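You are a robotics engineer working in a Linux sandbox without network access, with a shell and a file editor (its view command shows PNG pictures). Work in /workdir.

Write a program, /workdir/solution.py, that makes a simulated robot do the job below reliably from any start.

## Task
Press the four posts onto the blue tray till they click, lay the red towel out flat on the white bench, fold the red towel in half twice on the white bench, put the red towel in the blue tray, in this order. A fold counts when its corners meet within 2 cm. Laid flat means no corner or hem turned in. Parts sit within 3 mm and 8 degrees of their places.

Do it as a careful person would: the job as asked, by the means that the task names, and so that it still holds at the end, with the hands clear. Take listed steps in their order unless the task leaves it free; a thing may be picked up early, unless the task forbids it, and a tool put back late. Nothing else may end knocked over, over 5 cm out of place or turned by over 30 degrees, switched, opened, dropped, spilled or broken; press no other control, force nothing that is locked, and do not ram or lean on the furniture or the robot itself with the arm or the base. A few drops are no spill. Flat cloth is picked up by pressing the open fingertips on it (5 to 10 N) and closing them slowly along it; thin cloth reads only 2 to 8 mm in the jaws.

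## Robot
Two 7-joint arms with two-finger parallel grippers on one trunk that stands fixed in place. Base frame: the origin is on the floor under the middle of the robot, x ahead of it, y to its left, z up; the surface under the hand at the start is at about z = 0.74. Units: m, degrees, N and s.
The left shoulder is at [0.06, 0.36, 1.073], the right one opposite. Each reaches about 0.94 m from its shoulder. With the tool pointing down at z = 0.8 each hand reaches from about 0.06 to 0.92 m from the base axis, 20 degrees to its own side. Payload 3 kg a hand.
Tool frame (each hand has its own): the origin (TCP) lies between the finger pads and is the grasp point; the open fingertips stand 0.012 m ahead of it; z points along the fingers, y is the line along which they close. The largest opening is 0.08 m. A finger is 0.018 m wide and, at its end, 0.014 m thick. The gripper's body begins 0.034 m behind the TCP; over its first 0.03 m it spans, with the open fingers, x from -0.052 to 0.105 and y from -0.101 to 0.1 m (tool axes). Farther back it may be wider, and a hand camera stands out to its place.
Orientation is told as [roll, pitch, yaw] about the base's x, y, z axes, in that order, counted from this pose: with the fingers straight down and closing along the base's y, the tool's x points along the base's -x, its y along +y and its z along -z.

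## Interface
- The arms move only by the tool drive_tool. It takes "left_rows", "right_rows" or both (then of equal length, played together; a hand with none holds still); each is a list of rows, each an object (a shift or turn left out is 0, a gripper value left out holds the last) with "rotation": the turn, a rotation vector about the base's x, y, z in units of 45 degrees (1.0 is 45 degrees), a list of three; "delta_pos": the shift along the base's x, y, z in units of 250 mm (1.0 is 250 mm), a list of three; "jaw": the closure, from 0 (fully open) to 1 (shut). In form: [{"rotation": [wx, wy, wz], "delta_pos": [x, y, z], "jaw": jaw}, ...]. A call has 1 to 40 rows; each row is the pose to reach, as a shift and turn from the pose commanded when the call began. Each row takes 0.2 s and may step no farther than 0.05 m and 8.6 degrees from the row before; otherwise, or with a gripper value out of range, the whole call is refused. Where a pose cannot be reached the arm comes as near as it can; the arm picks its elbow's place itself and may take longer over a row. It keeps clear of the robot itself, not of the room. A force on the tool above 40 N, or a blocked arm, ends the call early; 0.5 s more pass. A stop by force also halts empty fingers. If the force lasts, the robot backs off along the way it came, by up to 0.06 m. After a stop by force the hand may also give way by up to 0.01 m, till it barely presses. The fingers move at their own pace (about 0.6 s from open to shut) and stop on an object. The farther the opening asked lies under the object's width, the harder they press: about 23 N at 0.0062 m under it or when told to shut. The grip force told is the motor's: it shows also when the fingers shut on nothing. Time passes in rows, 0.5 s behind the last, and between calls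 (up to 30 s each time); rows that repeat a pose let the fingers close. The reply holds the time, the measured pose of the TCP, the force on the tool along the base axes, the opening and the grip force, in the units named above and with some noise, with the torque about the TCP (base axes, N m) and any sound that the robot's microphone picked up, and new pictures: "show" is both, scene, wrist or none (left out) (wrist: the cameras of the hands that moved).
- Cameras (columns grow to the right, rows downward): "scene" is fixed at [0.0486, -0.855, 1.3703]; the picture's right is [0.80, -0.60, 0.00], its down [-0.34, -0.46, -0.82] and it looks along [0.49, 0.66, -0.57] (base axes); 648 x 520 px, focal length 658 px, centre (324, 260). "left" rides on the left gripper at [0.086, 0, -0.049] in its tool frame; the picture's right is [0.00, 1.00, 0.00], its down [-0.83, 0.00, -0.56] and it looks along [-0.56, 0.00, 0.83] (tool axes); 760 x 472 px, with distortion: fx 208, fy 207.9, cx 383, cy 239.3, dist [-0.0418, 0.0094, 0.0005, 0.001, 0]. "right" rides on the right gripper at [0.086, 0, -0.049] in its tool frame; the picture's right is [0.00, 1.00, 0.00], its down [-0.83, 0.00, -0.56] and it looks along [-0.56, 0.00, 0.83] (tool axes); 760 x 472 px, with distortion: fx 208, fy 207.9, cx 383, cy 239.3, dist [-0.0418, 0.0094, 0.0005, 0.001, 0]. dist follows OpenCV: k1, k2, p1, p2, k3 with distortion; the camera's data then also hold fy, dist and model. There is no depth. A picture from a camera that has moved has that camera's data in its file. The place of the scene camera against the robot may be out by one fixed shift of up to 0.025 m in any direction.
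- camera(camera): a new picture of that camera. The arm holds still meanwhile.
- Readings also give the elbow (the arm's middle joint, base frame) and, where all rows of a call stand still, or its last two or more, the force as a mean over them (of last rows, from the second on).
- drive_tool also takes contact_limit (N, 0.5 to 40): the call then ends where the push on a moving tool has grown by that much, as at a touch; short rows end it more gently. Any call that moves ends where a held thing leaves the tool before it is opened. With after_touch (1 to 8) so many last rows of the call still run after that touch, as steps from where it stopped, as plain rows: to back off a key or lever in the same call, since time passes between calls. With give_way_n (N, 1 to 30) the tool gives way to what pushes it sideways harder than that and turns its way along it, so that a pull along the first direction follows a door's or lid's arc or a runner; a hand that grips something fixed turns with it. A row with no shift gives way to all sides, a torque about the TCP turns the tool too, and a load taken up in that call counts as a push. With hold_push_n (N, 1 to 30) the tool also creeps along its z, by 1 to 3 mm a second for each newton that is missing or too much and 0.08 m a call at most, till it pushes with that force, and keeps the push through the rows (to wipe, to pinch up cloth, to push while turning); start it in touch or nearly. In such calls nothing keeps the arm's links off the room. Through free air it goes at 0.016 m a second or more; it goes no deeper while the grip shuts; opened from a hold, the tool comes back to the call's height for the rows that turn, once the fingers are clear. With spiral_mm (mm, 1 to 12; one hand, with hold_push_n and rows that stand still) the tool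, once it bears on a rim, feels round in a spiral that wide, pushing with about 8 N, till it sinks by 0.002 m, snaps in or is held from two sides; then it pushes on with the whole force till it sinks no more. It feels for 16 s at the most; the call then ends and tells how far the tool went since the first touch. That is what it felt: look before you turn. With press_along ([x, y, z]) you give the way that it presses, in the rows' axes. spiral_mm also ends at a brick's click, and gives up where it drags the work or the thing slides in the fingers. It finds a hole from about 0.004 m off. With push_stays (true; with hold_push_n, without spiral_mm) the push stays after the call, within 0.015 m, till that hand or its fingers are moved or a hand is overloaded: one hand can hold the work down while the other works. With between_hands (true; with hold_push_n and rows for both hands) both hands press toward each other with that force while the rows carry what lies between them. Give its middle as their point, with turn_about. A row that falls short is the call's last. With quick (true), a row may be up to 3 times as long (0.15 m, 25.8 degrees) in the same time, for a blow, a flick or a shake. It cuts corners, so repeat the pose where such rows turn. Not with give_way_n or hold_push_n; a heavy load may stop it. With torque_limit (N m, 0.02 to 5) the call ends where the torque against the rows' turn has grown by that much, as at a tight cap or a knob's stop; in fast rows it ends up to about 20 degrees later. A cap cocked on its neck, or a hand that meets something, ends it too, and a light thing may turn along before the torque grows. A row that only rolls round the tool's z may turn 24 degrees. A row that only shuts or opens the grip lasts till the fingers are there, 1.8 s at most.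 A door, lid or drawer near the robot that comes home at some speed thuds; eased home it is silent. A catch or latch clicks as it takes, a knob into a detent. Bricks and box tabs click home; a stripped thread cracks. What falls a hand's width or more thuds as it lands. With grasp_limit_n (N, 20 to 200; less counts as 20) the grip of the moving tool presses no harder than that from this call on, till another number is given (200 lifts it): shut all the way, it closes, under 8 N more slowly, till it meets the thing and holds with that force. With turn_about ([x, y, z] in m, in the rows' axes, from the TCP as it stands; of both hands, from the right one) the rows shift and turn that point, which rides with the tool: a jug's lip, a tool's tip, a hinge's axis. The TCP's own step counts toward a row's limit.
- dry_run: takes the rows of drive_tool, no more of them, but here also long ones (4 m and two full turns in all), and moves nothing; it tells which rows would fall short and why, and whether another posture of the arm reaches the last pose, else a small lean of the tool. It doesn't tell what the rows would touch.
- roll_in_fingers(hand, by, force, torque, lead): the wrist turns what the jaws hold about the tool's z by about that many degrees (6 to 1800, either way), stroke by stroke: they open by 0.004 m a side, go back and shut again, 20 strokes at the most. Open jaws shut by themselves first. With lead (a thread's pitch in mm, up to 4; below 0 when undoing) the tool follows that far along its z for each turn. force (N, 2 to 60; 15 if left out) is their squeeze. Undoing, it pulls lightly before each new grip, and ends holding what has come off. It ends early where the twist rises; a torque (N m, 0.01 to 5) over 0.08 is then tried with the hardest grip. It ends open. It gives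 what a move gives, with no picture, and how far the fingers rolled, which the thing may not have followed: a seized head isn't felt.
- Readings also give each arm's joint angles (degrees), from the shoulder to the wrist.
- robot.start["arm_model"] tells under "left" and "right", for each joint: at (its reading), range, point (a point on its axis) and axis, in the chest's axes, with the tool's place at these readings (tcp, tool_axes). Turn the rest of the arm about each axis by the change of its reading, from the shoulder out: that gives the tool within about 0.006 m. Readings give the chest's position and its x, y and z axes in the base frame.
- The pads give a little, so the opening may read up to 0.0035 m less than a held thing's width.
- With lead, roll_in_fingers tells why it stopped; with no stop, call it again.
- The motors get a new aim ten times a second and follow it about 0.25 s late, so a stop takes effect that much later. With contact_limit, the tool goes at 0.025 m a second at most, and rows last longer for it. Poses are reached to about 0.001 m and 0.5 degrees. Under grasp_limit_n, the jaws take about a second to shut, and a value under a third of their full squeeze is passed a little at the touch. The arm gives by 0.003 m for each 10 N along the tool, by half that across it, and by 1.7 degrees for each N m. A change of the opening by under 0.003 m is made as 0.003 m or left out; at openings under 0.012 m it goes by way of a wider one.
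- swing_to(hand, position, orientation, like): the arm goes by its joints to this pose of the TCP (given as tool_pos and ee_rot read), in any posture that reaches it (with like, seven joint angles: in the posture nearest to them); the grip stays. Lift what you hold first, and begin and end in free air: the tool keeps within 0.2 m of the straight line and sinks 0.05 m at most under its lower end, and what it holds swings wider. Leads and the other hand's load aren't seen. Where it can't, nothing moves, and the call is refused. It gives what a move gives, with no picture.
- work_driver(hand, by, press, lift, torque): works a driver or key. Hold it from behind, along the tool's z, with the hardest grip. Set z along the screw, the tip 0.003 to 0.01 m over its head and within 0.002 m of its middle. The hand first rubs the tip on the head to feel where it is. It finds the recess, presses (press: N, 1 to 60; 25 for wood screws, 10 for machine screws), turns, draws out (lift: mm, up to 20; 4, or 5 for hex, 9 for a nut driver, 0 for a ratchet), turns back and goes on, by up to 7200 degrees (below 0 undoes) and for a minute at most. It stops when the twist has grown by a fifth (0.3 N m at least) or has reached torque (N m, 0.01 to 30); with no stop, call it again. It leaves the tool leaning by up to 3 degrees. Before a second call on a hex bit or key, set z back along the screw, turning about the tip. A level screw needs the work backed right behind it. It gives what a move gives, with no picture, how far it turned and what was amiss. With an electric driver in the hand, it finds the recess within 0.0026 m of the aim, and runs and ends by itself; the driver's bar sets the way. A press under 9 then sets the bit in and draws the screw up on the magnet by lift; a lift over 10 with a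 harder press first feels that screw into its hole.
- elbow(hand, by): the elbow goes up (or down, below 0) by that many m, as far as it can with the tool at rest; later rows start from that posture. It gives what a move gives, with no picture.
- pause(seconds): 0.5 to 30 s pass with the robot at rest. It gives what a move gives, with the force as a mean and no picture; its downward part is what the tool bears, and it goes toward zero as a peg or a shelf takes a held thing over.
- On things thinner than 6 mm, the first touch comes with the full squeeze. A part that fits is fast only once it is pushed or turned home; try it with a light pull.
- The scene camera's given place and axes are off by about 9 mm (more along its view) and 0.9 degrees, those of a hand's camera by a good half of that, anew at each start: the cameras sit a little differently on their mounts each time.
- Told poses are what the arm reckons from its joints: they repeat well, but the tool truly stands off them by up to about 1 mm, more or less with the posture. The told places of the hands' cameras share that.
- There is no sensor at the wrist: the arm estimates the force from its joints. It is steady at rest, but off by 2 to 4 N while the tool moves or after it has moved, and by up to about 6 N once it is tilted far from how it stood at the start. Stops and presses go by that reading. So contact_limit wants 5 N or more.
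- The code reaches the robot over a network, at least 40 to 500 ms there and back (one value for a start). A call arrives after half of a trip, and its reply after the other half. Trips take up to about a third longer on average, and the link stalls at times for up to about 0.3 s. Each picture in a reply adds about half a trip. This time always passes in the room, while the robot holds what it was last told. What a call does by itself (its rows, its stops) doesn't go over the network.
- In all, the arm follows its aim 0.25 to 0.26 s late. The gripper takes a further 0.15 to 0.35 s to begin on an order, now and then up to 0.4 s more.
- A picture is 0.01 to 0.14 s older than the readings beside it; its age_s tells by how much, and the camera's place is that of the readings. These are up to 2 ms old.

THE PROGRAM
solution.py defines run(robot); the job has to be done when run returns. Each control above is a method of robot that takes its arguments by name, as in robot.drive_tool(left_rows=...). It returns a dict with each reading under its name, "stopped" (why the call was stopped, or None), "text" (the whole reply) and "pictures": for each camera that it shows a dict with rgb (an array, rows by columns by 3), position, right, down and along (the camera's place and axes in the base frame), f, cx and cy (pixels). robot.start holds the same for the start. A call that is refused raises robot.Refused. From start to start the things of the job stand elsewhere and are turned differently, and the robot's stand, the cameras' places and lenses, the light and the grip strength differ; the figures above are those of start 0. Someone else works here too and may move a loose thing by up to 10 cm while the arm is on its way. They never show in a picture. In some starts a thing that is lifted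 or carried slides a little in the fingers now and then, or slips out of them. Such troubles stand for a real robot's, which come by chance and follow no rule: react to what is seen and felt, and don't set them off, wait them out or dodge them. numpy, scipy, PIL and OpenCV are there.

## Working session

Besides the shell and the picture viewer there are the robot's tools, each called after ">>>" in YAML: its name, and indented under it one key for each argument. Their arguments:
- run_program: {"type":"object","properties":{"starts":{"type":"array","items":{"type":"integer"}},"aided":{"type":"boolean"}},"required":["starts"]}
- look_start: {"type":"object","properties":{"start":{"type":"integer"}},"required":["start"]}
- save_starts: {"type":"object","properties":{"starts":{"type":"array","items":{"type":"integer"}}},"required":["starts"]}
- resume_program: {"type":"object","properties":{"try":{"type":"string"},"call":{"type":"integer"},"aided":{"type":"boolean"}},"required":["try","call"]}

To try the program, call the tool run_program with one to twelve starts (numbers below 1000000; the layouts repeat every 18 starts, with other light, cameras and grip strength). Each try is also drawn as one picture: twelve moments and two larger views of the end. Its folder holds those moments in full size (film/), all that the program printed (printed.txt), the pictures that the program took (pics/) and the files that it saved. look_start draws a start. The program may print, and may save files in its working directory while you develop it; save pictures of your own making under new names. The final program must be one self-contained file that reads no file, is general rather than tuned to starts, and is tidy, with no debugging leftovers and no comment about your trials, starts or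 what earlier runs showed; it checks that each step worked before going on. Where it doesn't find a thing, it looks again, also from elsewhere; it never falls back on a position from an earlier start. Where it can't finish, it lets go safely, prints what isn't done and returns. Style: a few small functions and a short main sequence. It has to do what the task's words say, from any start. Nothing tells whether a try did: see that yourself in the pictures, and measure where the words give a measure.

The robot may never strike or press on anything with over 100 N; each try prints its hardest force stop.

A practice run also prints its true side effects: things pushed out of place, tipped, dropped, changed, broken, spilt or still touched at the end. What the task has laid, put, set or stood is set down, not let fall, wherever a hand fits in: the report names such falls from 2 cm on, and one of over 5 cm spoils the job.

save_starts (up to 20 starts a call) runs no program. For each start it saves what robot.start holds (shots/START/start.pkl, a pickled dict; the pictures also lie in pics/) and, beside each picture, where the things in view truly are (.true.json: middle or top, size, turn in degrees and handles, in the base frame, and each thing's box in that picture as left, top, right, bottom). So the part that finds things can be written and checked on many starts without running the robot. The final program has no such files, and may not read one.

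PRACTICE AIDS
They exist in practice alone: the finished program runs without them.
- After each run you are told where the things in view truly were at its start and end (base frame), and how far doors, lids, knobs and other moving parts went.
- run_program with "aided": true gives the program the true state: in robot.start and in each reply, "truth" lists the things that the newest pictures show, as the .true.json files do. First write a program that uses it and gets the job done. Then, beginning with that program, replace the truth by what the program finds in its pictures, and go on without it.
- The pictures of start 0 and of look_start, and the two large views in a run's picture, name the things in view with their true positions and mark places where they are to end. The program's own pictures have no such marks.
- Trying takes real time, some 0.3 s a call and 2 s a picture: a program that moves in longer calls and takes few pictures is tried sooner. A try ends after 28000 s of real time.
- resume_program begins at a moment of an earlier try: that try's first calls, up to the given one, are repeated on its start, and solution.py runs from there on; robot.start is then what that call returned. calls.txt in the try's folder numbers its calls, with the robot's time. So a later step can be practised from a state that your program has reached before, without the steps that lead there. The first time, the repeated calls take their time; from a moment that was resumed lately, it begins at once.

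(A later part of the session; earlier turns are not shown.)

```bash
cd /workdir; cat src/40_outline.py src/50_cloth.py
```

```text
# ---------------------------------------------------------------- seeing the towel

PIXEL = 0.0015
Corner = namedtuple('Corner', 'tip outward blunt merit')
ROUND = np.array([(1, -1), (1, 1), (-1, 1), (-1, -1)])


class Outline:
    """The towel as a picture from a hand's camera shows it from above: its rim and the corners of that."""

    def __init__(self, cell, view, near=None, z=BENCH + .004):
        self.origin = np.array([cell.front - .04, cell.tray[1] - .2])
        grid = level_grid(self.origin[0] + np.arange(0, BENCH_DEPTH + .04, PIXEL), np.arange(self.origin[1], cell.end, PIXEL), z)
        r, g, b = np.moveaxis(view.sample(grid), -1, 0) + .01
        pixels = view.pixels(grid)
        fingers = (pixels[..., 1] > 308) & (np.abs(pixels[..., 0] - view.lens[0, 2]) < 190)
        seen = (g > 1) & ~fingers & (view.eye[2] - z > .3 * np.linalg.norm(grid - view.eye, axis=-1))
        redness = cv2.GaussianBlur(np.log(r / g), (0, 0), 1)
        redness -= np.percentile(redness[seen & (b < 1.2 * r) & (g > .6 * np.median(g[seen]))], 30)
        cloth = (seen & (redness > .15) & (b > .72 * g) & (cell.before_leaflet(grid[..., :2], z) > 0)).astype(np.uint8)
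        cloth = cv2.morphologyEx(cloth, cv2.MORPH_OPEN, np.ones((2, 2)), anchor=(0, 0), borderValue=0)
        cloth = cv2.morphologyEx(np.pad(cloth, 10), cv2.MORPH_CLOSE, cv2.getStructuringElement(cv2.MORPH_ELLIPSE, (17, 17)))
        rims = cv2.findContours(cloth[10:-10, 10:-10], cv2.RETR_EXTERNAL, cv2.CHAIN_APPROX_NONE)[0]
        if near is not None:
            rims = [rim for rim in rims if cv2.pointPolygonTest(rim, (near - self.origin)[::-1] / PIXEL, True) > -.06 / PIXEL]
        rim = max(rims, key=cv2.contourArea, default=np.zeros((1, 1, 2), np.int32))
        inside = cv2.drawContours(np.zeros(seen.shape, np.uint8), [rim], 0, 1, cv2.FILLED)
        self.area, self.rim = cv2.contourArea(rim) * PIXEL ** 2, self.origin + PIXEL * rim[:, 0, ::-1]
        self.middle = self.origin + PIXEL * np.argwhere(inside).mean(0)
        self.cut = cv2.erode(seen.astype(np.uint8), np.ones((9, 9)))[rim[:, 0, 1], rim[:, 0, 0]] == 0
        slopes = np.gradient(cv2.GaussianBlur(np.clip(redness, 0, .6), (0, 0), 1.5))
        self.stripes = (slopes[0] + 1j * slopes[1]) * cv2.erode(inside, np.ones((9, 9)))
        self.corners = self.find_corners() if self.area > .001 else []

    def weave(self, spot):
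        """Four times the stripes' direction near a spot, as a complex number that is longer the more they agree."""
        low = np.maximum(((spot - self.origin - .033) / PIXEL).astype(int), 0)
        slopes = self.stripes[low[0]:low[0] + 44, low[1]:low[1] + 44]
        return (np.abs(slopes) * np.exp(4j * np.angle(slopes))).sum() / (np.abs(slopes).sum() + 1e-6)

    def stripe_near(self, spot, way, length):
        """How far from a spot, going one way, the middle of the nearest white stripe lies; judged over a length of it."""
        ahead, aside = ((self.origin + PIXEL * np.argwhere(self.stripes) - spot) @ spin(way)).T
        slopes = (self.stripes[self.stripes != 0] * np.exp(-1j * np.radians(way))).real
        wave = slopes * np.exp(2j * np.pi * ahead / PLAID - (ahead / PLAID) ** 2 - (2 * aside / length) ** 2)
        return np.angle(wave.sum() / 1j) * PLAID / (2 * np.pi)

    def off_rim(self, spot):
        return np.linalg.norm(self.rim - spot, axis=1).min()

    def find_corners(self):
        """The rim's corners. Merit is near 1 for square ones along the stripes, as the towel's own are if they lie free."""
        closed = np.vstack([self.rim, self.rim[:1]])
        lengths = np.r_[0, np.cumsum(np.linalg.norm(np.diff(closed, axis=0), axis=1))]
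        rim = np.column_stack([np.interp(np.arange(0, lengths[-1], .002), lengths, part) for part in closed.T])
        angles = np.mean([(bearing((np.roll(rim, far, 0) - rim).T) - bearing((np.roll(rim, -far, 0) - rim).T)) % 360 for far in (16, 30)], 0)
        corners = []
        for k in np.flatnonzero((angles < 135) & (angles == minimum_filter1d(angles, 31, mode='wrap'))):
            sides = [np.take(rim, k + way * np.arange(5, 24), 0, mode='wrap') for way in (1, -1)]
            ways = [unit(side[-6:].mean(0) - side[:6].mean(0)) for side in sides]
            meeting = np.linalg.lstsq(np.column_stack([ways[0], -ways[1]]), sides[1].mean(0) - sides[0].mean(0), rcond=None)[0]
            tip = sides[0].mean(0) + meeting[0] * ways[0]
            blunt = np.linalg.norm(tip - rim[k])
            outward, angle = bearing(-ways[0] - ways[1]), abs(wrap(bearing(ways[1]) - bearing(ways[0])))
            weave = -(self.weave(rim[k] - .04 * heading(outward)) * np.exp(-4j * np.radians(outward))).real
            if not self.cut[np.linalg.norm(self.rim - rim[k], axis=1) < .02].any():
                merit = max(0, .5 + 1.3 * weave - max(abs(angle - 83) - 12, 0) / 50 - 25 * max(blunt - .005, 0))
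                corners.append(Corner(rim[k] + (tip - rim[k]) * min(1, .005 / (blunt + 1e-6)), outward, blunt, merit))
        return corners

    def corner_near(self, spot, outward, within):
        """The corner nearest to a spot that points about that way; or None."""
        fitting = [corner for corner in self.corners
                   if np.linalg.norm(corner.tip - spot) < within and abs(wrap(corner.outward - outward)) < 40]
        return min(fitting, key=lambda corner: np.linalg.norm(corner.tip - spot), default=None)

    def runs_along(self, start, end):
        """Near 1 if the stripes on top follow the line between two spots of the rim, near 0 if another layer covers it."""
        inward = .035 * unit(self.middle - (start + end) / 2)
        weaves = np.array([self.weave(spot + inward) for spot in np.linspace(start, end, 9)[2:-2]])
        return np.sort((weaves / np.abs(weaves).mean() * np.exp(-4j * np.radians(bearing(end - start)))).real)[:3].mean()

    def as_rectangle(self, size, slack):
        """Where the straight sides meet, counterclockwise from a short side on, if the towel lies as a rectangle of this size.
        Each of these corners is as blunt as the rim stays off it."""
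        middle, length, width, yaw = box_round(self.rim)
        half, corners = np.array([length, width]) / 2, []
        for signs in ROUND:
            inside, lines = half - (self.rim - middle) @ spin(yaw) * signs, []
            for depth, along in (inside.T, inside.T[::-1]):
                side = (depth < .045) & (along > .4 * half.min()) & (along < 1.2 * half.min())
                if side.sum() < 20:
                    return None
                lines.append(np.polyfit(along[side], depth[side], 1))
            (a, b), (c, d) = lines
            tip = middle + spin(yaw) @ (signs * (half - np.linalg.solve([[1, -a], [-c, 1]], [b, d])))
            blunt = max(-cv2.pointPolygonTest(self.rim.astype(np.float32), tip.tolist(), True), 0)
            corners.append(Corner(tip, yaw + bearing(signs), blunt, 1))
        tips = np.array([corner.tip for corner in corners])
        sides = np.linalg.norm(np.roll(tips, -1, 0) - tips, axis=1)
        log('RECT', sides, self.area / np.prod(size), np.array([c.blunt for c in corners]))  # DEV
        return corners if np.abs(sides - np.tile(size, 2)).max() < slack and self.area > (1 - 4 * slack) * np.prod(size) else None


# ---------------------------------------------------------------- handling cloth

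PINCH_Z, HOVER = BENCH + 0.016, 0.11
# A pinch has the TCP at these places (outward, leftward) from a corner's tip as the jaws are open and shut. Its styles
# are the hand's turn from the outward direction, its added tilt and their cost.
# Fingers that start on the cloth take its top layer only; one that starts beside it scoops up all layers.
Pinch = namedtuple('Pinch', 'open shut opening styles')
ANY_PINCH = Pinch((-.02, 0), (-.02, 0), .04, [(flip + skew, 0, abs(skew) / 25) for flip in (0, 180) for skew in (0, -30, 30, -60, 60)])
# An end is held a flap's length from its hem and a little inside its sides; the flap is rolled up in the jaws.
FLAP, INSET = 0.05, 0.014


def scoops(pair):
    """The places (corner, pinch) for the two corners of an end: one finger holds the cloth, the other sweeps the hem in."""
    outward, opening, places = bearing(pair[1].tip - pair[0].tip) - 90, FLAP + .013, []
    for corner, side in zip(pair, (1, -1)):
        ends = [spin(45 * side) @ [part * opening - FLAP, side * (INSET + 1.4 * max(corner.blunt - .008, 0))] for part in (.5, 0)]
        styles = [(135 * side + flip, tilt, abs(tilt) / 40 + flip / 400) for flip in (0, 180) for tilt in (0, -12, 12, -24)]
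        places.append((corner._replace(outward=outward - 45 * side), Pinch(*ends, opening, styles)))
    return places


def leaning(arm, spot, height, yaw):
    """A pose whose fingers lean outward where the arm is stretched, and inward where it is cramped."""
    reach = spot - arm.shoulder
    far, most = np.hypot(np.linalg.norm(reach), height - .1), 22 + 80 * height
    lean = 250 * (far - np.clip(far, .36, .68)) * unit(reach) @ heading(yaw)
    return np.array([*spot, PINCH_Z + height, yaw, -np.clip(lean, -most, most)])


def above(pose):
    """A pose to hover over a grip, drawn back along the fingers."""
    return raised(pose, HOVER) + [*(HOVER * np.tan(np.radians(pose[4])) * heading(pose[3])), 0, 0, 0]


# A station (x, y, height, facing) places the middle between the hands and turns the held edge to face a way.
# Steps (back, height) count from where that edge is to end.

def trailing(depth):
    """Steps that let a hanging towel down, its free end first, and draw it out."""
    return [(depth + .075, depth + .03), (depth + .035, depth - .015), (.01, .03), (0, .025), (0, .003)]


def course(start, end, steps):
    """The stations from a grip on the bench up, round and through the steps; the seventh is the first step."""
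    lay = np.array([(*(end[:2] - back * heading(end[3])), height, end[3]) for back, height in steps])
    lifted = start + [.7, .7, 1, 0] * (lay[0] - start)
    return np.array([start + [0, 0, .04, 0], *np.linspace(lifted, lay[0], 6), *lay[1:]])


def carried(arm, grip, start, stations):
    """The poses of a hand that has a grip at one station and keeps it through others."""
    added = [0, 0, 0, 0, grip[4] - leaning(arm, grip[:2], 0, grip[3])[4]]
    return [leaning(arm, [x, y] + spin(facing - start[3]) @ (grip[:2] - start[:2]), height, grip[3] + facing - start[3]) + added
            for x, y, height, facing in stations]


def pressing(arm, force):
    """The options for a push on the bench, counted from what the arm reads as it comes down through the air."""
    return {'hold_push_n': float(force + np.clip(arm.read('ft_force')[2], -2, 5))}


def touch(cell, poses, roll=np.zeros(2)):
    """Press the shut fingertips on the cloth, rolling the hands by a small, level rotation vector."""
    cell.drive({arm: [raised(pose, .035)] * 3 + [raised(pose, .007)] for arm, pose in poses.items()}, speed=.12, opening=0)
    for arm in poses:
        cell.call('drive_tool', **{f'{arm.name}_rows': [{'rotation': [*(roll / 45).tolist(), 0.0]}] * 7}, **pressing(arm, 4))


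def stroke(cell, poses, way):
    """Smooth cloth in a direction: one fingertip of each hand pins it, the other is raised a little and wipes."""
    touch(cell, poses, 2 * heading(way - 90))
    rows = [{'jaw': float(1 - part), 'delta_pos': [*(part * MAX_OPENING / 2 * heading(way) / .25).tolist(), 0.0]}
            for part in [*np.linspace(.15, 1, 8), 1]]
    cell.call('drive_tool', **{f'{arm.name}_rows': rows for arm in poses})


def lift_off(cell, arms):
    cell.drive({arm: [raised(arm.pose, .035), above(arm.pose)] for arm in arms}, speed=.12)


def plan_together(choices):
    """From each arm's (ways, extra costs), the cheapest plans on which the arms keep apart; or None.
    An arm that is given no ways counts as parked."""
    plans = {}
    for arm, (ways, extra) in choices.items():
        found = arm.plan(ways, extra, swing=False, opening=.04, alone=True, count=200)
        plans[arm] = list({(way.tobytes(), *np.round(posture[:5] / 30)): (cost, posture, way)
                           for cost, posture, way in found[::-1]}.values())
        if not found:
            return None
    if len(plans) == 1:
        plans[arm.other] = arm.other.plan([[arm.other.home] * len(ways[0])], swing=False, alone=True, count=1)
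    paths = densify(np.array([[way[0], *way] for found in plans.values() for _, _, way in found]), .05, 15)
    bodies = []
    for (arm, found), own in zip(plans.items(), np.split(paths, [len(plans[next(iter(plans))])])):
        joints = [np.array([posture for _, posture, _ in found])]
        for poses in own.swapaxes(0, 1):
            joints.append(arm.inverse(poses, joints[-1])[0])
        centres, radii = arm.spheres(np.hstack(joints).reshape(-1, 7), .04)
        bodies.append(zip(found, centres.reshape(len(found), len(joints), -1, 3)))
    near = []  # DEV
    for (one, ours), (other, theirs) in sorted(itertools.product(*bodies), key=lambda both: both[0][0][0] + both[1][0][0]):
        if gap_between(ours, theirs, radii).min() > 0:
            return dict(zip(choices, (one, other)))
        g = gap_between(ours, theirs, radii); near.append((round(g.min(), 3), int(g.argmin()), len(g), round(one[0], 1), round(other[0], 1), one[2][1, 3:].round().tolist(), other[2][1, 3:].round().tolist()))  # DEV
    log('TOO NEAR', near[0], max(near))  # DEV
    return None


class Hold:
    """One hand or two at the towel's rim, each with its pinch, and the course along which they are to carry it."""
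    skews = (0, 20, -20, 10)  # the hand's turn at each try

    def __init__(self, cell, places, facing):
        self.cell = cell
        self.corners, self.pinches = ({arm: place[part] for arm, place in places.items()} for part in (0, 1))
        self.spots = {arm: corner.tip + spin(corner.outward) @ pinch.shut for arm, (corner, pinch) in places.items()}
        self.start = np.array([*np.mean(list(self.spots.values()), 0), 0, facing])
        self.stations = self.plans = self.grips = self.middle = None

    def plan(self, stations):
        """Find postures in which the hands can go through the stations. Tells whether there are any."""
        self.stations, choices = stations, {}
        for arm, pinch in self.pinches.items():
            ways = []
            for turn, tilt, _ in pinch.styles:
                grip = leaning(arm, self.spots[arm], 0, self.corners[arm].outward + turn) + [0, 0, 0, 0, tilt]
                opened = np.array([*(self.corners[arm].tip + spin(self.corners[arm].outward) @ pinch.open), *grip[2:]])
                poses = carried(arm, grip, self.start, self.stations)
                ways.append([above(grip), opened, grip, *poses, above(poses[-1])])
            choices[arm] = ways, [cost for _, _, cost in pinch.styles]
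        self.plans = plan_together(choices)
        log('HOLD', [a.name for a in self.spots], self.start, stations[-1], self.plans and np.array([p[0] for p in self.plans.values()]))  # DEV
        return self.plans is not None

    @property
    def cost(self):
        return sum(plan[0] for plan in self.plans.values())

    def hover(self):
        """Swing the hands over their places. Tells whether they got there."""
        for arm, plan in sorted(self.plans.items(), key=lambda item: -item[0].side):
            if arm.other not in self.plans:
                arm.other.park()
            if not arm.reach(plan):
                return False
        return True

    def aim(self, arm, skew=0):
        """The pose at a hand's place as a close look shows it; None if the towel has been moved."""
        corner, pinch, planned = self.corners[arm], self.pinches[arm], self.plans[arm][2][1]
        seen = Outline(self.cell, arm.look(), corner.tip)
        sharp = seen.corner_near(corner.tip, corner.outward, .03) if corner.blunt < .012 else None
        log('AIM', arm.name, skew, sharp and sharp.tip - corner.tip, seen.off_rim(corner.tip))  # DEV
        if not sharp and seen.off_rim(corner.tip) > .025 + corner.blunt:
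            return None
        self.corners[arm] = corner = corner._replace(tip=(sharp or corner).tip)
        spot = corner.tip + spin(corner.outward + skew) @ pinch.open
        return np.array([*spot, planned[2], planned[3] + skew, planned[4]])

    def work_jaws(self, arms, parts, **options):
        """Take the jaws through parts of their openings, each hand moving as its pinch asks."""
        rows = {}
        for arm in arms:
            pinch, turn = self.pinches[arm], arm.pose[3] - self.plans[arm][2][1, 3]
            way = spin(self.corners[arm].outward + turn) @ np.subtract(pinch.open, pinch.shut)
            rows[f'{arm.name}_rows'] = [{'jaw': float(max(1 - part * pinch.opening / MAX_OPENING, 0)),
                                         'delta_pos': [*((part - parts[0]) * way / .25).tolist(), 0.0]} for part in parts]
        return self.cell.call('drive_tool', **rows, **options)

    def shut(self, arm):
        """Press the fingertips down and close them slowly, going on where a snag stops them."""
        parts = [1] * 5 + [*np.linspace(1, .3, 7), 0, 0]
        for push in (pressing(arm, 7), pressing(arm, 4), pressing(arm, 3)):
            if not self.work_jaws([arm], parts, **push)['stopped'] or self.holds(arm):
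                break
            parts = [*np.linspace(arm.read('grip_width') / self.pinches[arm].opening, .3, 6), 0, 0]

    def holds(self, arm):
        return .0007 < arm.read('grip_width') < .02 and arm.read('grip_force') > .8

    def take(self):
        """Press the open fingertips down and close them along the bench; a hand that misses tries again."""
        waiting = list(self.plans)
        for skew in self.skews if self.hover() else ():
            grips = {arm: self.aim(arm, skew) for arm in waiting}
            if any(grip is None for grip in grips.values()):
                break
            self.work_jaws(grips, [1])
            self.cell.drive({arm: [raised(grip, .03), raised(grip, .006)] for arm, grip in grips.items()}, speed=.1)
            for arm in grips:
                self.shut(arm)
            self.cell.drive({arm: [raised(arm.pose, .012)] for arm in grips}, speed=.06)
            log('PINCH', [a.name for a in grips], np.array([a.read('grip_width') for a in grips]))  # DEV
            waiting = [arm for arm in self.plans if not self.holds(arm)]
            if not waiting:
                self.settle_grips()
                return True
            self.let_go(waiting, press=False)
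        self.let_go([arm for arm in self.plans if arm not in waiting], press=False)
        return False

    def settle_grips(self, slack=.002):
        """Centre the grips on the first station, as far apart as the hands now stand."""
        span = np.linalg.norm(np.ptp([arm.pose[:2] for arm in self.plans], axis=0))
        self.grips = {arm: np.array([*(self.start[:2] + unit(self.spots[arm] - self.start[:2]) * (span - slack) / 2), *way[1, 2:]])
                      for arm, (_, _, way) in self.plans.items()}

    def follow(self, stations, speed, quick=False):
        """Carry the towel through stations, and go on to the end if it slips. Tells whether it is still held."""
        ways = {arm: carried(arm, grip, self.start, stations) for arm, grip in self.grips.items()}
        if self.cell.drive(ways, speed=speed, **({'quick': True} if quick else {'ease': 5}))['stopped']:
            self.cell.drive({arm: poses[-1:] for arm, poses in ways.items()})
        return all(map(self.holds, ways))

    def hang(self):
        return self.follow(self.stations[:7], .22)

    def lay(self):
        towel_truth(self.cell, 'hung')  # DEV
        return self.follow(self.stations[6:], .16)

    def stretch(self):
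        """Draw the hanging towel taut between the hands."""
        left, right = self.cell.left, self.cell.right
        apart = right.pose[:2] + .58 * unit(left.pose[:2] - right.pose[:2])
        left.move([[*apart, *left.pose[2:]]], speed=.025, contact_limit=7)
        self.settle_grips(.008)
        log('SPAN', np.linalg.norm(left.pose[:2] - right.pose[:2]))  # DEV

    def let_go(self, arms, press=True):
        """Open the jaws, if need be pressing lightly to smooth the pleat, and lift the hands off."""
        if arms:
            self.work_jaws(arms, *([[0] * 4 + [*np.linspace(.3, 1.1, 6)]] if press else [[.6]]), **({'hold_push_n': 4} if press else {}))
            lift_off(self.cell, arms)

    def tip_over(self, rise):
        """Open the jaws a little, and lay what they held over forward with the rear fingers."""
        ahead = np.r_[.025 * heading(self.stations[-1, 3]), 0, 0, 0]
        self.cell.drive({arm: [arm.pose] * 4 + [raised(arm.pose + ahead, rise), raised(arm.pose + ahead, .045)]
                         for arm in self.grips}, speed=.1, opening=.02)

    def unroll(self, taut):
        """Let go of a scooped end and stroke its flap out from behind; if asked, draw the hem taut between two fingertips."""
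        cell, way = self.cell, self.stations[-1, 3]
        ahead, roots = np.r_[heading(way), 0, 0, 0], {arm: raised(arm.pose, PINCH_Z - arm.pose[2]) for arm in self.grips}
        outward = {arm: np.r_[unit((roots[arm] - roots[arm.other])[:2]), 0, 0, 0] for arm in roots}
        self.tip_over(.014)
        scene(cell, 'released')  # DEV
        stroke(cell, {arm: root - .038 * ahead for arm, root in roots.items()}, way)
        if taut:
            cell.drive({arm: [raised(arm.pose, .035)] for arm in roots}, speed=.12)
            touch(cell, {arm: root + .018 * ahead - .014 * outward[arm] for arm, root in roots.items()})
            cell.drive({arm: [arm.pose + .016 * outward[arm]] * 2 for arm in roots}, speed=.025)
        lift_off(cell, roots)
```

```bash
cd /workdir; cat src/60_towel.py
```

```text
# ---------------------------------------------------------------- the towel

HALF, QUARTER = TOWEL[::-1] * [.5, 1], TOWEL / 2
SQUARE = np.array(list(itertools.product(np.linspace(-.5, .5, 7), repeat=2)))
# The square's points that the hands may take next: of the open towel, and of one that is drawn out from a corner.
FLANKS, SPINE = [(0, 42), (42, 0), (6, 48), (48, 6)], [(3, 45), (45, 3)]


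def look_at_towel(cell, spot, distance=.4):
    """The towel's whole outline: seen from over a spot, else from over the part in sight or from elsewhere."""
    others = [(cell.front + .27, cell.tray[1] + y) for y in (.45, .1, .7)]
    for _ in range(6):
        arm = cell.right if spot[1] < cell.tray[1] + .15 else cell.left
        arm.other.park()
        view = arm.look_at(spot, distance, tilts=(25, 15, 0, -15))
        towel = Outline(cell, view) if view else None
        if towel and towel.area > .01 and not towel.cut.any() and np.linalg.norm(towel.middle - spot) < .15:
            towel_truth(cell, 'seen')  # DEV
            return towel
        if towel and towel.area > .003:
            spot, distance = towel.middle, min(distance + .05, .5)
        elif others:
            spot = others.pop(0)
    raise Unfinished('the towel was not found')


def strain(arm, spots, height=0):
    reach = np.hypot(np.linalg.norm(spots - arm.shoulder, axis=-1), max(height - .1, 0))
    return np.maximum((reach - .7) / .08, (.44 - reach) / .07).clip(0) ** 2


def placing(cell, facing, size, runs=(0,)):
    """Places for the middle of a towel with a size (depth, width) that faces a way, and what each costs in room and reach.
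    It is to be free to run so far ahead."""
    middles = level_grid(cell.front + np.arange(.1, .45, .015), cell.tray[1] + np.arange(.2, .8, .015))[..., :2].reshape(-1, 2)
    rim = middles[:, None] + (SQUARE * size) @ spin(facing).T
    swept = [np.minimum(cell.beside_tray(spots) - .01, cell.before_leaflet(spots, BENCH + .05) - .02)
             for spots in (rim + run * heading(facing) for run in runs)]
    room = np.min([cell.beside_tray(rim) - .1, cell.before_leaflet(rim, BENCH) - .055, *swept,
                   3 * (rim[..., 0] - cell.front - .035), .5 * (cell.end - .2 - rim[..., 1])], axis=(0, 2))
    reach = [strain(cell.left, rim[:, a]) + strain(cell.right, rim[:, b]) for a, b in (FLANKS if size is TOWEL else SPINE)]
    return middles, (np.minimum(room, 0) / .025) ** 2 + np.min(reach, 0)


def handiest_end(hold, facing, size, steps):
    """The cost of the best place at which a hold can lay the towel, facing a way, and the station there."""
    backs, heights = np.transpose(steps)
    middles, costs = placing(hold.cell, facing, size, (size[0] - .014 - backs.max(), (heights / 2 - backs).max()))
    ends, turn = middles + (size[0] / 2 - .014) * heading(facing), facing - hold.start[3]
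    for arm, spot in hold.spots.items():
        hands = ends + spin(turn) @ (spot - hold.start[:2])
        costs += np.max([strain(arm, hands - back * heading(facing), height) for back, height in steps], 0) + strain(arm, spot)
    end = ends[costs.argmin()]
    return costs.min() + (turn / 120) ** 2 + np.linalg.norm(end - hold.start[:2]), np.array([*end, 0, facing])


def best_hold(options, tries=8):
    """Of options (cost, end, steps, hold), the hold that the arms can carry through at the least cost; or None."""
    best, least = None, np.inf
    for cost, end, steps, hold in sorted(options, key=lambda option: option[0])[:tries]:
        hold = copy.copy(hold)
        if cost + 1.5 < least and hold.plan(course(hold.start, end, steps)) and cost + hold.cost < least:
            best, least = hold, cost + hold.cost
            hold.middle = end[:2] - (steps[0][1] - .05) / 2 * heading(end[3])
    return best


def both_hands(cell, places):
    """The ways to share two places (corner, pinch) between the hands: the bearing from the right hand to the left, and who takes which."""
    for right, left in (places, places[::-1]):
        across = 90 + wrap(bearing(left[0].tip - right[0].tip) - 90)
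        if abs(across - 90) < 125:
            yield across, {cell.right: right, cell.left: left}


def spreading(cell, towel, places, depth, flip):
    """Options for taking two places, one in each hand, and laying the towel down; if asked, on its other face."""
    options, steps = [], trailing(depth)
    for across, shared in both_hands(cell, places):
        side = 90 if ((places[0][0].tip - towel.middle) @ heading(across + 90) > 0) != flip else -90
        hold = Hold(cell, shared, across + side)
        for final in (45, 60, 70, 80, 90, 100, 110):
            cost, end = handiest_end(hold, final + side, TOWEL, steps)
            options.append((cost + ((final - 95) / 20) ** 2 + ((across - 90) / 120) ** 2, end, steps, hold))
    return options


def hold_by_pair(cell, towel, tried):
    """A hold on two corners that seem to end a long hem or, failing that, on two that lie opposite; or None.
    A layer that lies over the hem can fall open only if the towel is flipped."""
    ranked = []
    for pair in itertools.combinations(towel.corners, 2):
        poorer, better = sorted(pair, key=lambda corner: corner.merit)
        line = better.tip - poorer.tip
        span, merit, along = np.linalg.norm(line), poorer.merit + better.merit, towel.runs_along(poorer.tip, better.tip)
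        repeats = sum(all(np.linalg.norm(spots - corner.tip, axis=1).min() < .05 for corner in pair) for spots in tried)
        square = any(20 < abs(wrap(corner.outward - bearing(way))) < 70 for corner, way in ((better, line), (poorer, -line)))
        if square and .43 < span < .54 and max(along, .25) + better.merit / 2 > .65:
            ranked.append((.5 * merit + 3 * along - 15 * abs(span - TOWEL[1]) - 1.5 * repeats, pair, along < .5 or repeats > 1))
        elif span > .5:
            ranked.append((.5 * merit + 5 * (span - .6) - .3 * repeats, pair, False))
    log('PAIRS', [(round(float(m), 2), np.round([c.tip for c in p], 2).tolist(), bool(f)) for m, p, f in ranked])  # DEV
    return first(best_hold(spreading(cell, towel, [(corner, ANY_PINCH) for corner in pair], TOWEL[0] - .014, flip))
                 for score, pair, flip in sorted(ranked, key=lambda item: -item[0])[:4] if score > -.4)


def hold_by_one(cell, towel, tried):
    """A hold on the likeliest of the towel's own corners, or on any spot of its rim; or None."""
    spots = towel.rim[::len(towel.rim) // 8]
    corners = towel.corners + [Corner(spot, bearing(spot - towel.middle), 0, -1) for spot in spots]
    steps, size = trailing(.56), np.array([.58, .2])

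    def promise(corner):
        repeats = sum(np.linalg.norm(spots - corner.tip, axis=1).min() < .04 for spots in tried)
        return corner.merit + np.linalg.norm(corner.tip - towel.middle) - .5 * repeats

    for corner in sorted(corners, key=promise, reverse=True):
        holds = [Hold(cell, {arm: (corner, ANY_PINCH)}, corner.outward) for arm in (cell.left, cell.right)]
        hold = best_hold([(*handiest_end(hold, corner.outward + wrap(facing - corner.outward), size, steps), steps, hold)
                          for hold in holds for facing in (-105, -90, -75, 75, 90, 105)], 5)
        if hold:
            return hold
    return None


def lay_alone(hold, arm):
    """One hand has lost the towel: the other trails it along the bench. Tells where it lies then."""
    cell, yaw = hold.cell, arm.pose[3]
    arm.other.set_jaws([MAX_OPENING / 2])
    arm.other.park()
    spots = [np.array([cell.front + .22, cell.tray[1] + y]) for y in (.35, .55, .75)]
    ways = np.array([[arm.pose, leaning(arm, a, height, yaw + turn), leaning(arm, b, .03, yaw + turn), leaning(arm, b, .003, yaw + turn)]
                     for a, b in itertools.permutations(spots, 2) for height in (.5, .35) for turn in (0, -45, 45)])
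    costs = arm.rate(ways, np.tile(arm.read('joint angles'), (len(ways), 1)), .02)
    costs -= 6 * np.linalg.norm((ways[:, 2] - ways[:, 1])[:, :3], axis=1)
    log('ALONE', arm.name, costs.min(), ways[costs.argmin()])  # DEV
    if np.isinf(costs.min()):
        hold.grips = {arm: hold.grips[arm]}
        hold.lay()
    else:
        arm.move(ways[costs.argmin(), 1:], ease=5)
    hold.let_go([arm], press=False)
    return spots[1]


def lay_out(cell, towel, tried):
    """Hang the towel up and lay it down more open. Hung by one corner it shows the opposite one; hung by these, the others."""
    hold = hold_by_pair(cell, towel, tried) or hold_by_one(cell, towel, tried)
    if hold is None:
        raise Unfinished('the towel lies out of reach')
    if not hold.take():
        tried.append(np.array([*hold.spots.values()]))
        return towel.middle
    if hold.hang() and len(hold.grips) == 2:
        hold.stretch()
    holding = [arm for arm in hold.grips if hold.holds(arm)]
    if 0 < len(holding) < len(hold.grips):
        return lay_alone(hold, holding[0])
    if hold.lay():
        tried.append(np.array([arm.pose[:2] for arm in hold.grips]))
    hold.let_go(hold.grips)
    return hold.middle


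def turn_over(cell, towel, corners):
    """Lay the open towel down on its other face, which brings what was tucked under to the top. Tells where it lies then."""
    options = [(cost + 40 * (pair[0].blunt + pair[1].blunt), *rest) for pair in (corners[1:3], [corners[3], corners[0]])
               for cost, *rest in spreading(cell, towel, scoops(pair), TOWEL[0] - FLAP, True)]
    hold = best_hold(options, 14)
    if hold is None or not hold.take():
        return None
    hold.hang()
    hold.lay()
    hold.unroll(taut=True)
    return hold.middle


def wipe(cell, corner):
    """Stroke a corner outward, from behind whatever of it may lie turned in."""
    start = (-max(.036 + 1.6 * corner.blunt, .06), 0)
    pinch = Pinch(start, start, MAX_OPENING, [(turn, tilt, abs(tilt) / 25) for turn in (-90, 90) for tilt in (0, -15, 15)])
    holds = [Hold(cell, {arm: (corner, pinch)}, corner.outward) for arm in (cell.left, cell.right)]
    end = holds[0].start + [*(MAX_OPENING / 2 * heading(corner.outward)), .003, 0]
    hold = min((hold for hold in holds if hold.plan([end])), key=lambda hold: hold.cost, default=None)
    if hold and hold.hover():
        arm, = hold.plans
        pose = hold.aim(arm)
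        if pose is not None:
            stroke(cell, {arm: pose}, corner.outward)
            lift_off(cell, [arm])
            arm.look()  # DEV


def faults(towel, corners, slack):
    """The corners that are turned in, or that end a side which is too short."""
    tips = np.array([corner.tip for corner in corners])
    short = np.tile(TOWEL, 2) - np.linalg.norm(np.roll(tips, -1, 0) - tips, axis=1) > 1.5 * slack
    return [corner for k, corner in enumerate(corners) if corner.blunt > slack or short[k] or short[k - 1]]


def spread_towel(cell, spot):
    """Lay the towel out flat, with no corner or hem turned in."""
    tried, mends = [], 0
    for _ in range(24):
        towel = look_at_towel(cell, spot)
        corners = towel.as_rectangle(TOWEL, .055)
        if corners is None:
            spot = lay_out(cell, towel, tried)
            continue
        if towel.rim[:, 0].min() < cell.front + .008:
            goal = box_round(towel.rim)[0] + [cell.front + .03 - min(corner.tip[0] for corner in corners), 0]
            spot = shift_towel(cell, towel, box_round(towel.rim)[3], goal, 0)[0].middle
            continue
        faulty, spot = faults(towel, corners, .009 + .002 * max(mends - 3, 0)), towel.middle
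        log('FAULTS', mends, len(faulty))  # DEV
        if not faulty:
            return towel
        mends += 1
        if mends % 2:
            for corner in faulty:
                wipe(cell, corner)
        else:
            spot = first([turn_over(cell, towel, corners), spot])
    raise Unfinished('the towel could not be laid flat')
```

```bash
cd /workdir; cat src/70_fold.py src/80_tray.py src/90_main.py; cat build.sh; cat dev/tC1.py
```

```text
# ---------------------------------------------------------------- sliding and folding

def axis_near(towel, lie):
    """The direction of the towel's long axis that is nearest to one believed."""
    return lie + wrap(2 * (box_round(towel.rim)[3] - lie)) / 2


def slide(cell, start, goal, turn):
    """Press the open fingertips on the towel's middle, and shift and turn it. Tells what part of that one hand could do."""
    height = floor_at(cell, start) - BENCH + .004
    for part in (1, .5, .25):
        choices = []
        for arm in (cell.left, cell.right):
            lines = [[leaning(arm, start + along * (goal - start), height, yaw + along * turn) for along in np.linspace(0, part, 4)]
                     for yaw in range(0, 360, 30)]
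            ways = [[above(line[0]), *line, above(line[-1])] for line in lines]
            choices += [(cost, arm, ways) for cost, _, _ in arm.plan(ways, swing=False, alone=True, count=1)]
        for _, arm, ways in sorted(choices, key=lambda choice: choice[0]):
            arm.other.park()
            way = arm.swing(ways)
            if way is not None:
                arm.move([raised(way[1], .03), raised(way[1], .004)], speed=.12, opening=MAX_OPENING)
                push = {**pressing(arm, 5), 'press_along': [0, 0, -1]}
                arm.set_jaws([MAX_OPENING] * 8, **push)
                arm.move(raised(way[2:-1], arm.pose[2] - way[1, 2]), speed=.06, **push)
                arm.move([raised(arm.pose, .03), above(arm.pose)], speed=.12)
                log('SLID', arm.name, part, start, goal, turn)  # DEV
                return part
    raise Unfinished('the towel lies out of reach')


def shift_towel(cell, towel, lie, goal, turn):
    """Slide the towel, whose long axis points along lie, toward a place, turning it. Returns its outline and lie then.
    A single layer would wrinkle ahead of the fingers, so it is pulled by its leading edge and not turned."""
    middle, length, _, _ = box_round(towel.rim)
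    lead = np.zeros(2)
    if length > .45:
        turn, lead = 0, unit(goal - middle) / np.abs(unit(goal - middle) @ spin(lie) / (TOWEL[::-1] / 2 - .03)).max()
    part = slide(cell, middle + lead, goal + lead, 1.05 * turn)
    towel = look_at_towel(cell, middle + part * (goal - middle), .2 + .4 * length)
    return towel, axis_near(towel, lie + part * turn)


class CreaseHold(Hold):
    """A hold on both ends of the crease that is to be made. Hung from these, the open towel folds by its own weight."""
    skews = (0,)
    pinch = Pinch((-.016, 0), (-.016, 0), .04, [(turn, tilt, abs(tilt) / 40) for turn in (0, 180) for tilt in (0, -12, 12, -24)])
    steps = [(.365, .275), (.265, .235), (.165, .17), (.085, .1), (.035, .05), (.01, .02), (0, .006)]  # a row each

    def __init__(self, cell, places, facing, towel, corners):
        super().__init__(cell, places, facing)
        self.towel, self.tips = towel, np.array([corner.tip for corner in corners])

    @property
    def crease(self):
        return self.stations[-1, 3]

    def aim(self, arm, skew=0):
        """The pose at which a hand meets the midline, found by the stripes; None if the towel has been moved.
        The half that lands underneath falls a little short, and is given that much more."""
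        side, planned, facing = self.corners[arm], self.plans[arm][2][1], self.start[3]
        seen, inward = Outline(self.cell, arm.look(), side.tip), -heading(side.outward)
        ends = sorted(self.tips, key=lambda tip: tip @ inward)[:2]
        log('AIM ends', arm.name, np.array([seen.off_rim(spot) for spot in (side.tip, *ends)]))  # DEV
        if max(map(seen.off_rim, (side.tip, *ends))) > .028:
            return None
        stripe = np.copysign(STRIPE / 2, self.towel.stripe_near(self.start[:2], facing, .3))
        astray = seen.stripe_near(side.tip + .025 * inward + stripe * heading(facing), facing, .05)
        log('ASTRAY', arm.name, astray)  # DEV
        beside = seen.rim[np.linalg.norm(seen.rim - side.tip, axis=1) < .04]
        spot = side.tip + (np.median((beside - side.tip) @ inward) - self.pinch.open[0]) * inward
        return np.array([*(spot + (astray - .002) * heading(facing)), *planned[2:]])

    def fold(self):
        """Hang the towel up, let it come to rest and draw it out briskly. Tells whether it stayed in the hands."""
        self.hang()
        self.cell.call('pause', seconds=1)
        towel_truth(self.cell, 'hung')  # DEV
        held = self.follow(self.stations[7:], .74, quick=True)
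        self.tip_over(.003)
        lift_off(self.cell, self.grips)
        return held


def hold_by_crease(cell, towel, corners):
    """The best hold on the middles of the open towel's long sides; or None."""
    sides = [Corner((a.tip + b.tip) / 2, bearing(b.tip - a.tip) - 90, 0, 1) for a, b in (corners[1:3], [corners[3], corners[0]])]
    options = []
    for (across, shared), side in itertools.product(both_hands(cell, [(middle, CreaseHold.pinch) for middle in sides]), (90, -90)):
        hold = CreaseHold(cell, shared, across + side, towel, corners)
        for final in np.arange(-15, 200, 15):
            if abs(final - across) < 100:
                cost, end = handiest_end(hold, final + side, HALF, hold.steps)
                cost += 5 * heading(final)[1] ** 2 + heading(final + side)[1] + ((final - 90) / 90) ** 2
                options.append((cost, end, hold.steps, hold))
    return best_hold(options, 30)


class EndHold(Hold):
    """A hold on an end's two corners, to lift it till half of the towel hangs and carry it over to the other end.
    The hands pull the towel back by so much as they lift it. Closed is the way that an earlier crease faces."""

    def __init__(self, cell, pair, size, pull, closed):
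        facing, half = bearing(pair[1].tip - pair[0].tip) + 90, size[1] / 2 - FLAP
        super().__init__(cell, dict(zip((cell.right, cell.left), sorted(scoops(pair), key=lambda place: place[0].tip @ heading(50)))), facing)
        steps = [(0, half + .03), (half + .03) * heading(60), (half, .07), (1.43 * half, .004 if size is TOWEL else .008)]
        self.stations = np.array([self.start + [0, 0, .03, 0],
                                  *(self.start + [*((ahead - pull) * heading(facing)), height, 0] for ahead, height in steps)])
        self.middle = self.stations[-1, :2] + (FLAP - size[1] / 4) * heading(facing)
        self.bend = self.start[:2] + np.array([(.05 - pull, part * size[0]) for part in (-.5, 0, .5)]) @ spin(facing).T
        self.closed, self.crease = closed, facing + 180

    def meet_corners(self):
        """The poses in which the hands are to come down, by the corners that their cameras show below.
        A closed side stands up from the bench, and so tells wrongly how far aside it lies."""
        station, ahead, aside = self.stations[-1], {}, []
        turn = spin(station[3])
        for arm, grip in self.grips.items():
            spot, slant = carried(arm, grip, self.start, [station])[0][:2], wrap(self.corners[arm].outward - station[3])
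            expected = spot + turn @ (spin(slant) @ self.pinches[arm].shut * [1, -1] - [.009, 0])
            below = Outline(self.cell, arm.look(), spot).corner_near(expected, station[3] + slant / 3, .09)
            log('BELOW', arm.name, below and below.tip, below and (below.tip - expected) @ turn, below and below.blunt)  # DEV
            if below:
                ahead[arm], shift = (below.tip - expected) @ turn
                if self.closed is None or heading(self.corners[arm].outward) @ heading(self.closed) < 0:
                    aside.append(shift)
        shifts = {arm: turn @ [ahead.get(arm, sum(ahead.values())), np.mean(aside or [0])] for arm in self.grips}
        return {arm: carried(arm, grip, self.start, [station + [*shifts[arm], 0, 0]])[0] for arm, grip in self.grips.items()}

    def fold(self):
        """Bring the held end down on the other one. Tells whether it stayed in the hands."""
        ahead = np.r_[heading(self.start[3]), 0, 0, 0]
        self.follow(self.stations[:2], .14)
        held = self.follow(self.stations[2:-1], .14)
        ends = self.meet_corners()
        towel_truth(self.cell, 'near')  # DEV
        self.cell.drive({arm: [raised(end - .02 * ahead, .025), end] for arm, end in ends.items()}, speed=.1, ease=3)
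        scene(self.cell, 'landed')  # DEV
        self.unroll(taut=self.closed is None)
        return held


def room_for(cell, spots):
    """How far spots stay on the free part of the bench."""
    return np.min([cell.beside_tray(spots) - .015, cell.before_leaflet(spots, BENCH) - .005, spots[..., 0] - cell.front], axis=(0, -1))


def hold_by_end(cell, pairs, size, closed, pulls=(0, .05, .1, .15, .2)):
    """The best hold on one of some ends; or None. Pulling the towel back may bring its other end into better reach."""
    holds = [(EndHold(cell, pair, size, pull, closed), pull) for pair in pairs for pull in pulls]
    fitting = [(hold.cost + 5 * pull, hold) for hold, pull in holds if room_for(cell, hold.bend) > 0 and hold.plan(hold.stations)]
    return min(fitting, key=lambda option: option[0], default=(0, None))[1]


def places_for_fold(cell, towel, size, ends, lies, grips):
    """Free places (middle, turn, corners) for the towel, the nearest and handiest first.
    The hands are to hold its long sides at the grips, which are parts of its length ahead of its middle."""
    places = []
    for x, y, lie in itertools.product(np.arange(.14, .33, .02), np.arange(.3, .65, .03), lies):
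        middle = np.array([cell.front + x, cell.tray[1] + y])
        if room_for(cell, middle + (SQUARE * size[::-1]) @ spin(lie).T) > .012:
            hands = np.array([sorted(middle + (ahead * size[1] * heading(lie) + np.outer([-.5, .5], size[0] * heading(lie + 90))),
                                     key=lambda spot: spot @ heading(50)) for ahead in grips])
            turn = min((wrap(lie - end) for end in ends), key=abs)
            cost = strain(cell.right, hands[:, 0]).sum() + strain(cell.left, hands[:, 1]).sum() + abs(turn) / 60
            corners = [Corner(tip, 0, 0, 1) for tip in middle + (ROUND * size[::-1] / 2) @ spin(lie).T]
            places.append((cost + 4 * np.linalg.norm(middle - towel.middle), middle, turn, corners))
    return [place[1:] for place in sorted(places, key=lambda place: place[0])]


def place_for_crease(cell, towel, lie):
    """A place (middle, turn) from which the open towel can be taken by its crease; or None."""
    places = places_for_fold(cell, towel, TOWEL, [lie], [lie], [0])
    nearest = sorted(places, key=lambda place: place[0] @ [1, 1])[:1]
    return next(((middle, turn) for middle, turn, corners in places[:1] + nearest if hold_by_crease(cell, towel, corners)), None)


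def place_for_end(cell, towel, size, ends):
    """A place (middle, turn) in which the towel can be folded well from one of its ends; or None."""
    lies = ends if size is TOWEL else [*range(-100, 20, 10), *range(80, 200, 10)]
    for middle, turn, corners in places_for_fold(cell, towel, size, ends, lies, [.4, -.25])[:40]:
        hold = hold_by_end(cell, [corners[:2]], size, None, (0, .1))
        if hold and hold.cost < 2.2:
            return middle, turn
    return None


def fold_towel(cell, towel, size, lie, ends=(0, 180)):
    """Fold the towel in half: an open one by its crease if the hands reach that, else by the end that its long axis points
    to (0) or by the other (180). Returns its outline and the way that the crease faces, or None."""
    for attempt in range(6):
        lie, corners = axis_near(towel, lie), towel.as_rectangle(size, .04)
        if corners is None:
            return None
        hold = hold_by_crease(cell, towel, corners) if size is TOWEL else None
        place = place_for_crease(cell, towel, lie) if size is TOWEL and not hold and not attempt else None
        if not hold and not place:
            pairs = [max(corners[:2], corners[2:], key=lambda pair: pair[0].tip @ heading(lie + end)) for end in ends]
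            hold = hold_by_end(cell, pairs, size, None if size is TOWEL else lie - 90)
            if not hold or attempt < 2 and hold.cost > 2.5:
                place = place_for_end(cell, towel, size, [lie + end for end in ends])
        if place:
            log('PLACE', place)  # DEV
            towel, lie = shift_towel(cell, towel, lie, *place)
            continue
        if hold is None:
            if size is TOWEL:
                turn_over(cell, towel, corners)
            return None
        if hold.take():
            towel_truth(cell, 'taken'); log('FOLD BY', type(hold).__name__)  # DEV
            held = hold.fold()
            for a in hold.grips: a.look()  # DEV
            towel_truth(cell, 'folded')  # DEV
            towel = look_at_towel(cell, hold.middle, .33)
            return (towel, hold.crease) if held and towel.as_rectangle(HALF if size is TOWEL else QUARTER, .03) else None
        towel = look_at_towel(cell, towel.middle)
    return None


# ---------------------------------------------------------------- into the tray

# The folded towel is drawn in between two posts by its heart, the corner where both creases meet. Its side is 1 if the
# short edge then trails on the left and -1 if on the right. The heart's ways through a long and a short side of the tray
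# are given as (inside the rim, toward that side, height).
WAYS_IN = [np.array([(-.03, 0, .012), (-.005, 0, .03), (.07, -.02, .03), (.11, -.02, .022), (.18, .02, .022), (.22, .02, .03),
                     (.278, 0, .03), (.278, 0, .02)]),
           np.array([(-.03, -.055, .012), (-.005, -.055, .04), (.09, -.065, .04), (.15, -.068, .025), (.24, -.072, .022),
                     (.305, -.078, .022), (.305, -.078, .018)])]
TO_HEART, HEART_ANGLE = np.linalg.norm(QUARTER) / 2, bearing(QUARTER[::-1])
HEART_PINCH = Pinch((-.02, 0), (-.02, 0), .065, [(turn, tilt, tilt / 30) for turn in (0, 180) for tilt in (0, 15)])


def way_in(cell, side):
    """The cost of the best way into the tray, and the heart's stations along it."""
    options = []
    for quarter, skew in itertools.product(range(4), range(-15, 26, 5)):
        inward, (inside, aside, heights) = cell.tray[2] + 90 * quarter, WAYS_IN[quarter % 2].T
        aside = side * (aside + (inside - .1) * np.tan(np.radians(skew)) * (inside < (.25, .1)[quarter % 2]))
        spots = cell.tray[:2] + np.c_[inside - TRAY_HALF[quarter % 2], aside] @ spin(inward).T
        facing = inward + side * skew
        rim = spots[0] - TO_HEART * heading(facing) + (SQUARE * QUARTER[::-1]) @ spin(facing + side * HEART_ANGLE).T
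        room = min(cell.before_leaflet(rim, BENCH).min() - .015, (rim[:, 0].min() - cell.front + .03) / 2, 0)
        if heading(inward)[1] < -.3:
            cost = quarter % 2 + (skew / (20, 10)[quarter % 2]) ** 2 + (room / .012) ** 2
            options.append((cost, np.c_[spots, heights, np.full(len(spots), facing)]))
    return min(options, key=lambda option: option[0])


def bring_to_tray(cell, towel, lie, side):
    """Slide the folded towel till its heart points into the tray. Returns its outline and lie, and the way in."""
    for _ in range(6):
        locate_tray(cell)
        stations = way_in(cell, side)[1]
        goal, wanted = stations[0, :2] - TO_HEART * heading(stations[0, 3]), stations[0, 3] + side * HEART_ANGLE
        log('STAGING', box_round(towel.rim)[0] - goal, wrap(wanted - lie))  # DEV
        if np.linalg.norm(box_round(towel.rim)[0] - goal) < .02 and abs(wrap(wanted - lie)) < 7:
            return towel, lie, stations
        towel, lie = shift_towel(cell, towel, lie, goal, wrap(wanted - lie))
    raise Unfinished('the folded towel could not be brought to the tray')


def draw_in(cell, towel, lie, side, stations):
    """Take the heart and draw the towel over the tray's rim. Tells whether the heart was taken."""
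    corners, outward = towel.as_rectangle(QUARTER, .04), lie - side * 45
    if corners is None:
        raise Unfinished('the towel has come unfolded')
    heart = max(corners, key=lambda corner: corner.tip @ heading(outward))._replace(outward=outward)
    facing = stations[0, 3] + wrap(lie - side * HEART_ANGLE - stations[0, 3])
    holds = [Hold(cell, {arm: (heart, HEART_PINCH)}, facing) for arm in (cell.right, cell.left)]
    stations = np.array([holds[0].start + [0, 0, .012, 0], *(stations[1:] + [*(spin(outward) @ HEART_PINCH.shut), 0, 0])])
    hold = next((hold for hold in holds if hold.plan(stations)), None)
    if hold is None:
        raise Unfinished('the folded towel could not be drawn into the tray')
    if not hold.take():
        return False
    scene(cell, 'taken'); hold.follow(stations[:3], .08); scene(cell, 'gate'); hold.follow(stations[3:5], .08); scene(cell, 'half in'); stations = stations[5:]  # DEV
    hold.follow(stations, .08)
    scene(cell, 'in')  # DEV
    hold.let_go(hold.grips, press=False)
    return True


def put_in_tray(cell, towel, lie, side):
    """Bring the folded towel to the tray, draw it in and square it up there."""
    for _ in range(3):
        towel, lie, stations = bring_to_tray(cell, towel, lie, side)
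        drawn = draw_in(cell, towel, lie, side, stations)
        towel = look_at_towel(cell, cell.tray[:2] if drawn else towel.middle, .3)
        lie = axis_near(towel, lie)
        if cell.beside_tray(towel.middle) < 0:
            break
    for _ in range(4):
        log('INSIDE', cell.beside_tray(towel.rim).max(), wrap(2 * (cell.tray[2] + 90 - lie)) / 2)  # DEV
        if cell.beside_tray(towel.rim).max() < -.006:
            return
        if cell.beside_tray(towel.middle) < 0:
            towel, lie = shift_towel(cell, towel, lie, cell.tray[:2], wrap(2 * (cell.tray[2] + 90 - lie)) / 2)
    raise Unfinished('the towel does not lie wholly in the tray')


# ---------------------------------------------------------------- the job

def spread_and_fold(cell, spot):
    """Lay the towel flat and fold it twice, starting afresh if a fold goes wrong. Returns its outline, lie and side."""
    for _ in range(3):
        towel = spread_towel(cell, spot)
        log('STAGE flat', cell.readings['time_s'])  # DEV
        spot, folded = towel.middle, fold_towel(cell, towel, TOWEL, 90)
        log('STAGE fold1', bool(folded), cell.readings['time_s'])  # DEV
        if folded:
            towel, first_crease = folded
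            costs = {side: way_in(cell, side)[0] for side in (1, -1)}
            ends = [90 + 90 * side for side in costs if costs[side] < min(costs.values()) + 1]
            folded = fold_towel(cell, towel, HALF, first_crease + 90, ends)
            log('STAGE fold2', bool(folded), cell.readings['time_s'])  # DEV
        if folded:
            towel, second_crease = folded
            side = 1 if abs(wrap(second_crease - first_crease + 90)) < 90 else -1
            return towel, axis_near(towel, second_crease + 90 * side), side
    raise Unfinished('the towel could not be folded')


def do_job(cell):
    survey(cell)
    fit_posts(cell)
    log('STAGE posts done', cell.readings['time_s'])  # DEV
    spot = cell.heap.data.mean(0) if cell.heap else np.array([cell.front + .27, cell.tray[1] + .45])
    cell.heap, cell.loose = None, []
    cell.left.park()
    cell.end = find_end(cell, cell.left.look())
    put_in_tray(cell, *spread_and_fold(cell, spot))
    log('STAGE done', cell.readings['time_s'])  # DEV


def clear_hand(arm):
    """Set down whatever the hand still holds, and take it away from the work."""
    if arm.read('grip_force') > 5 and arm.read('grip_width') > .0007:
        arm.move([[*arm.pose[:2], PINCH_Z, *arm.pose[3:]]], contact_limit=8)
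        arm.set_jaws([POST_OPENING] * 2)
        lift_off(arm.cell, [arm])
    arm.park()


def run(robot):
    cell = Cell(robot)
    for step, subject in ((do_job, cell), (clear_hand, cell.left), (clear_hand, cell.right)):
        try:
            step(subject)
        except (Unfinished, robot.Refused) as trouble:
            print('Not done:', trouble)
        except Exception: log(traceback.format_exc()); print('FAILED')  # DEV
#!/bin/bash
# usage: build.sh [main file] ; final: build.sh final
cd /workdir
if [ "$1" == final ]; then
  cat src/[1-8]*.py src/90_main.py | grep -v '# DEV$' > solution.py
else
  cat src/[1-8]*.py ${1:-src/90_main.py} > solution.py
fi
python3 -c "import ast;ast.parse(open('solution.py').read())" && wc -l solution.py
exec(open('/workdir/dev/off.py').read())
ims=[]
for n in (12,13,15,51,53,43):
    v=load('/workdir/runs/085_start57/p%03d_right.pkl'%n); im,to=rect(v,[.45,-.05],.09,.0004,z=.75); ims.append(im)
save(ims,3,450,450)
```

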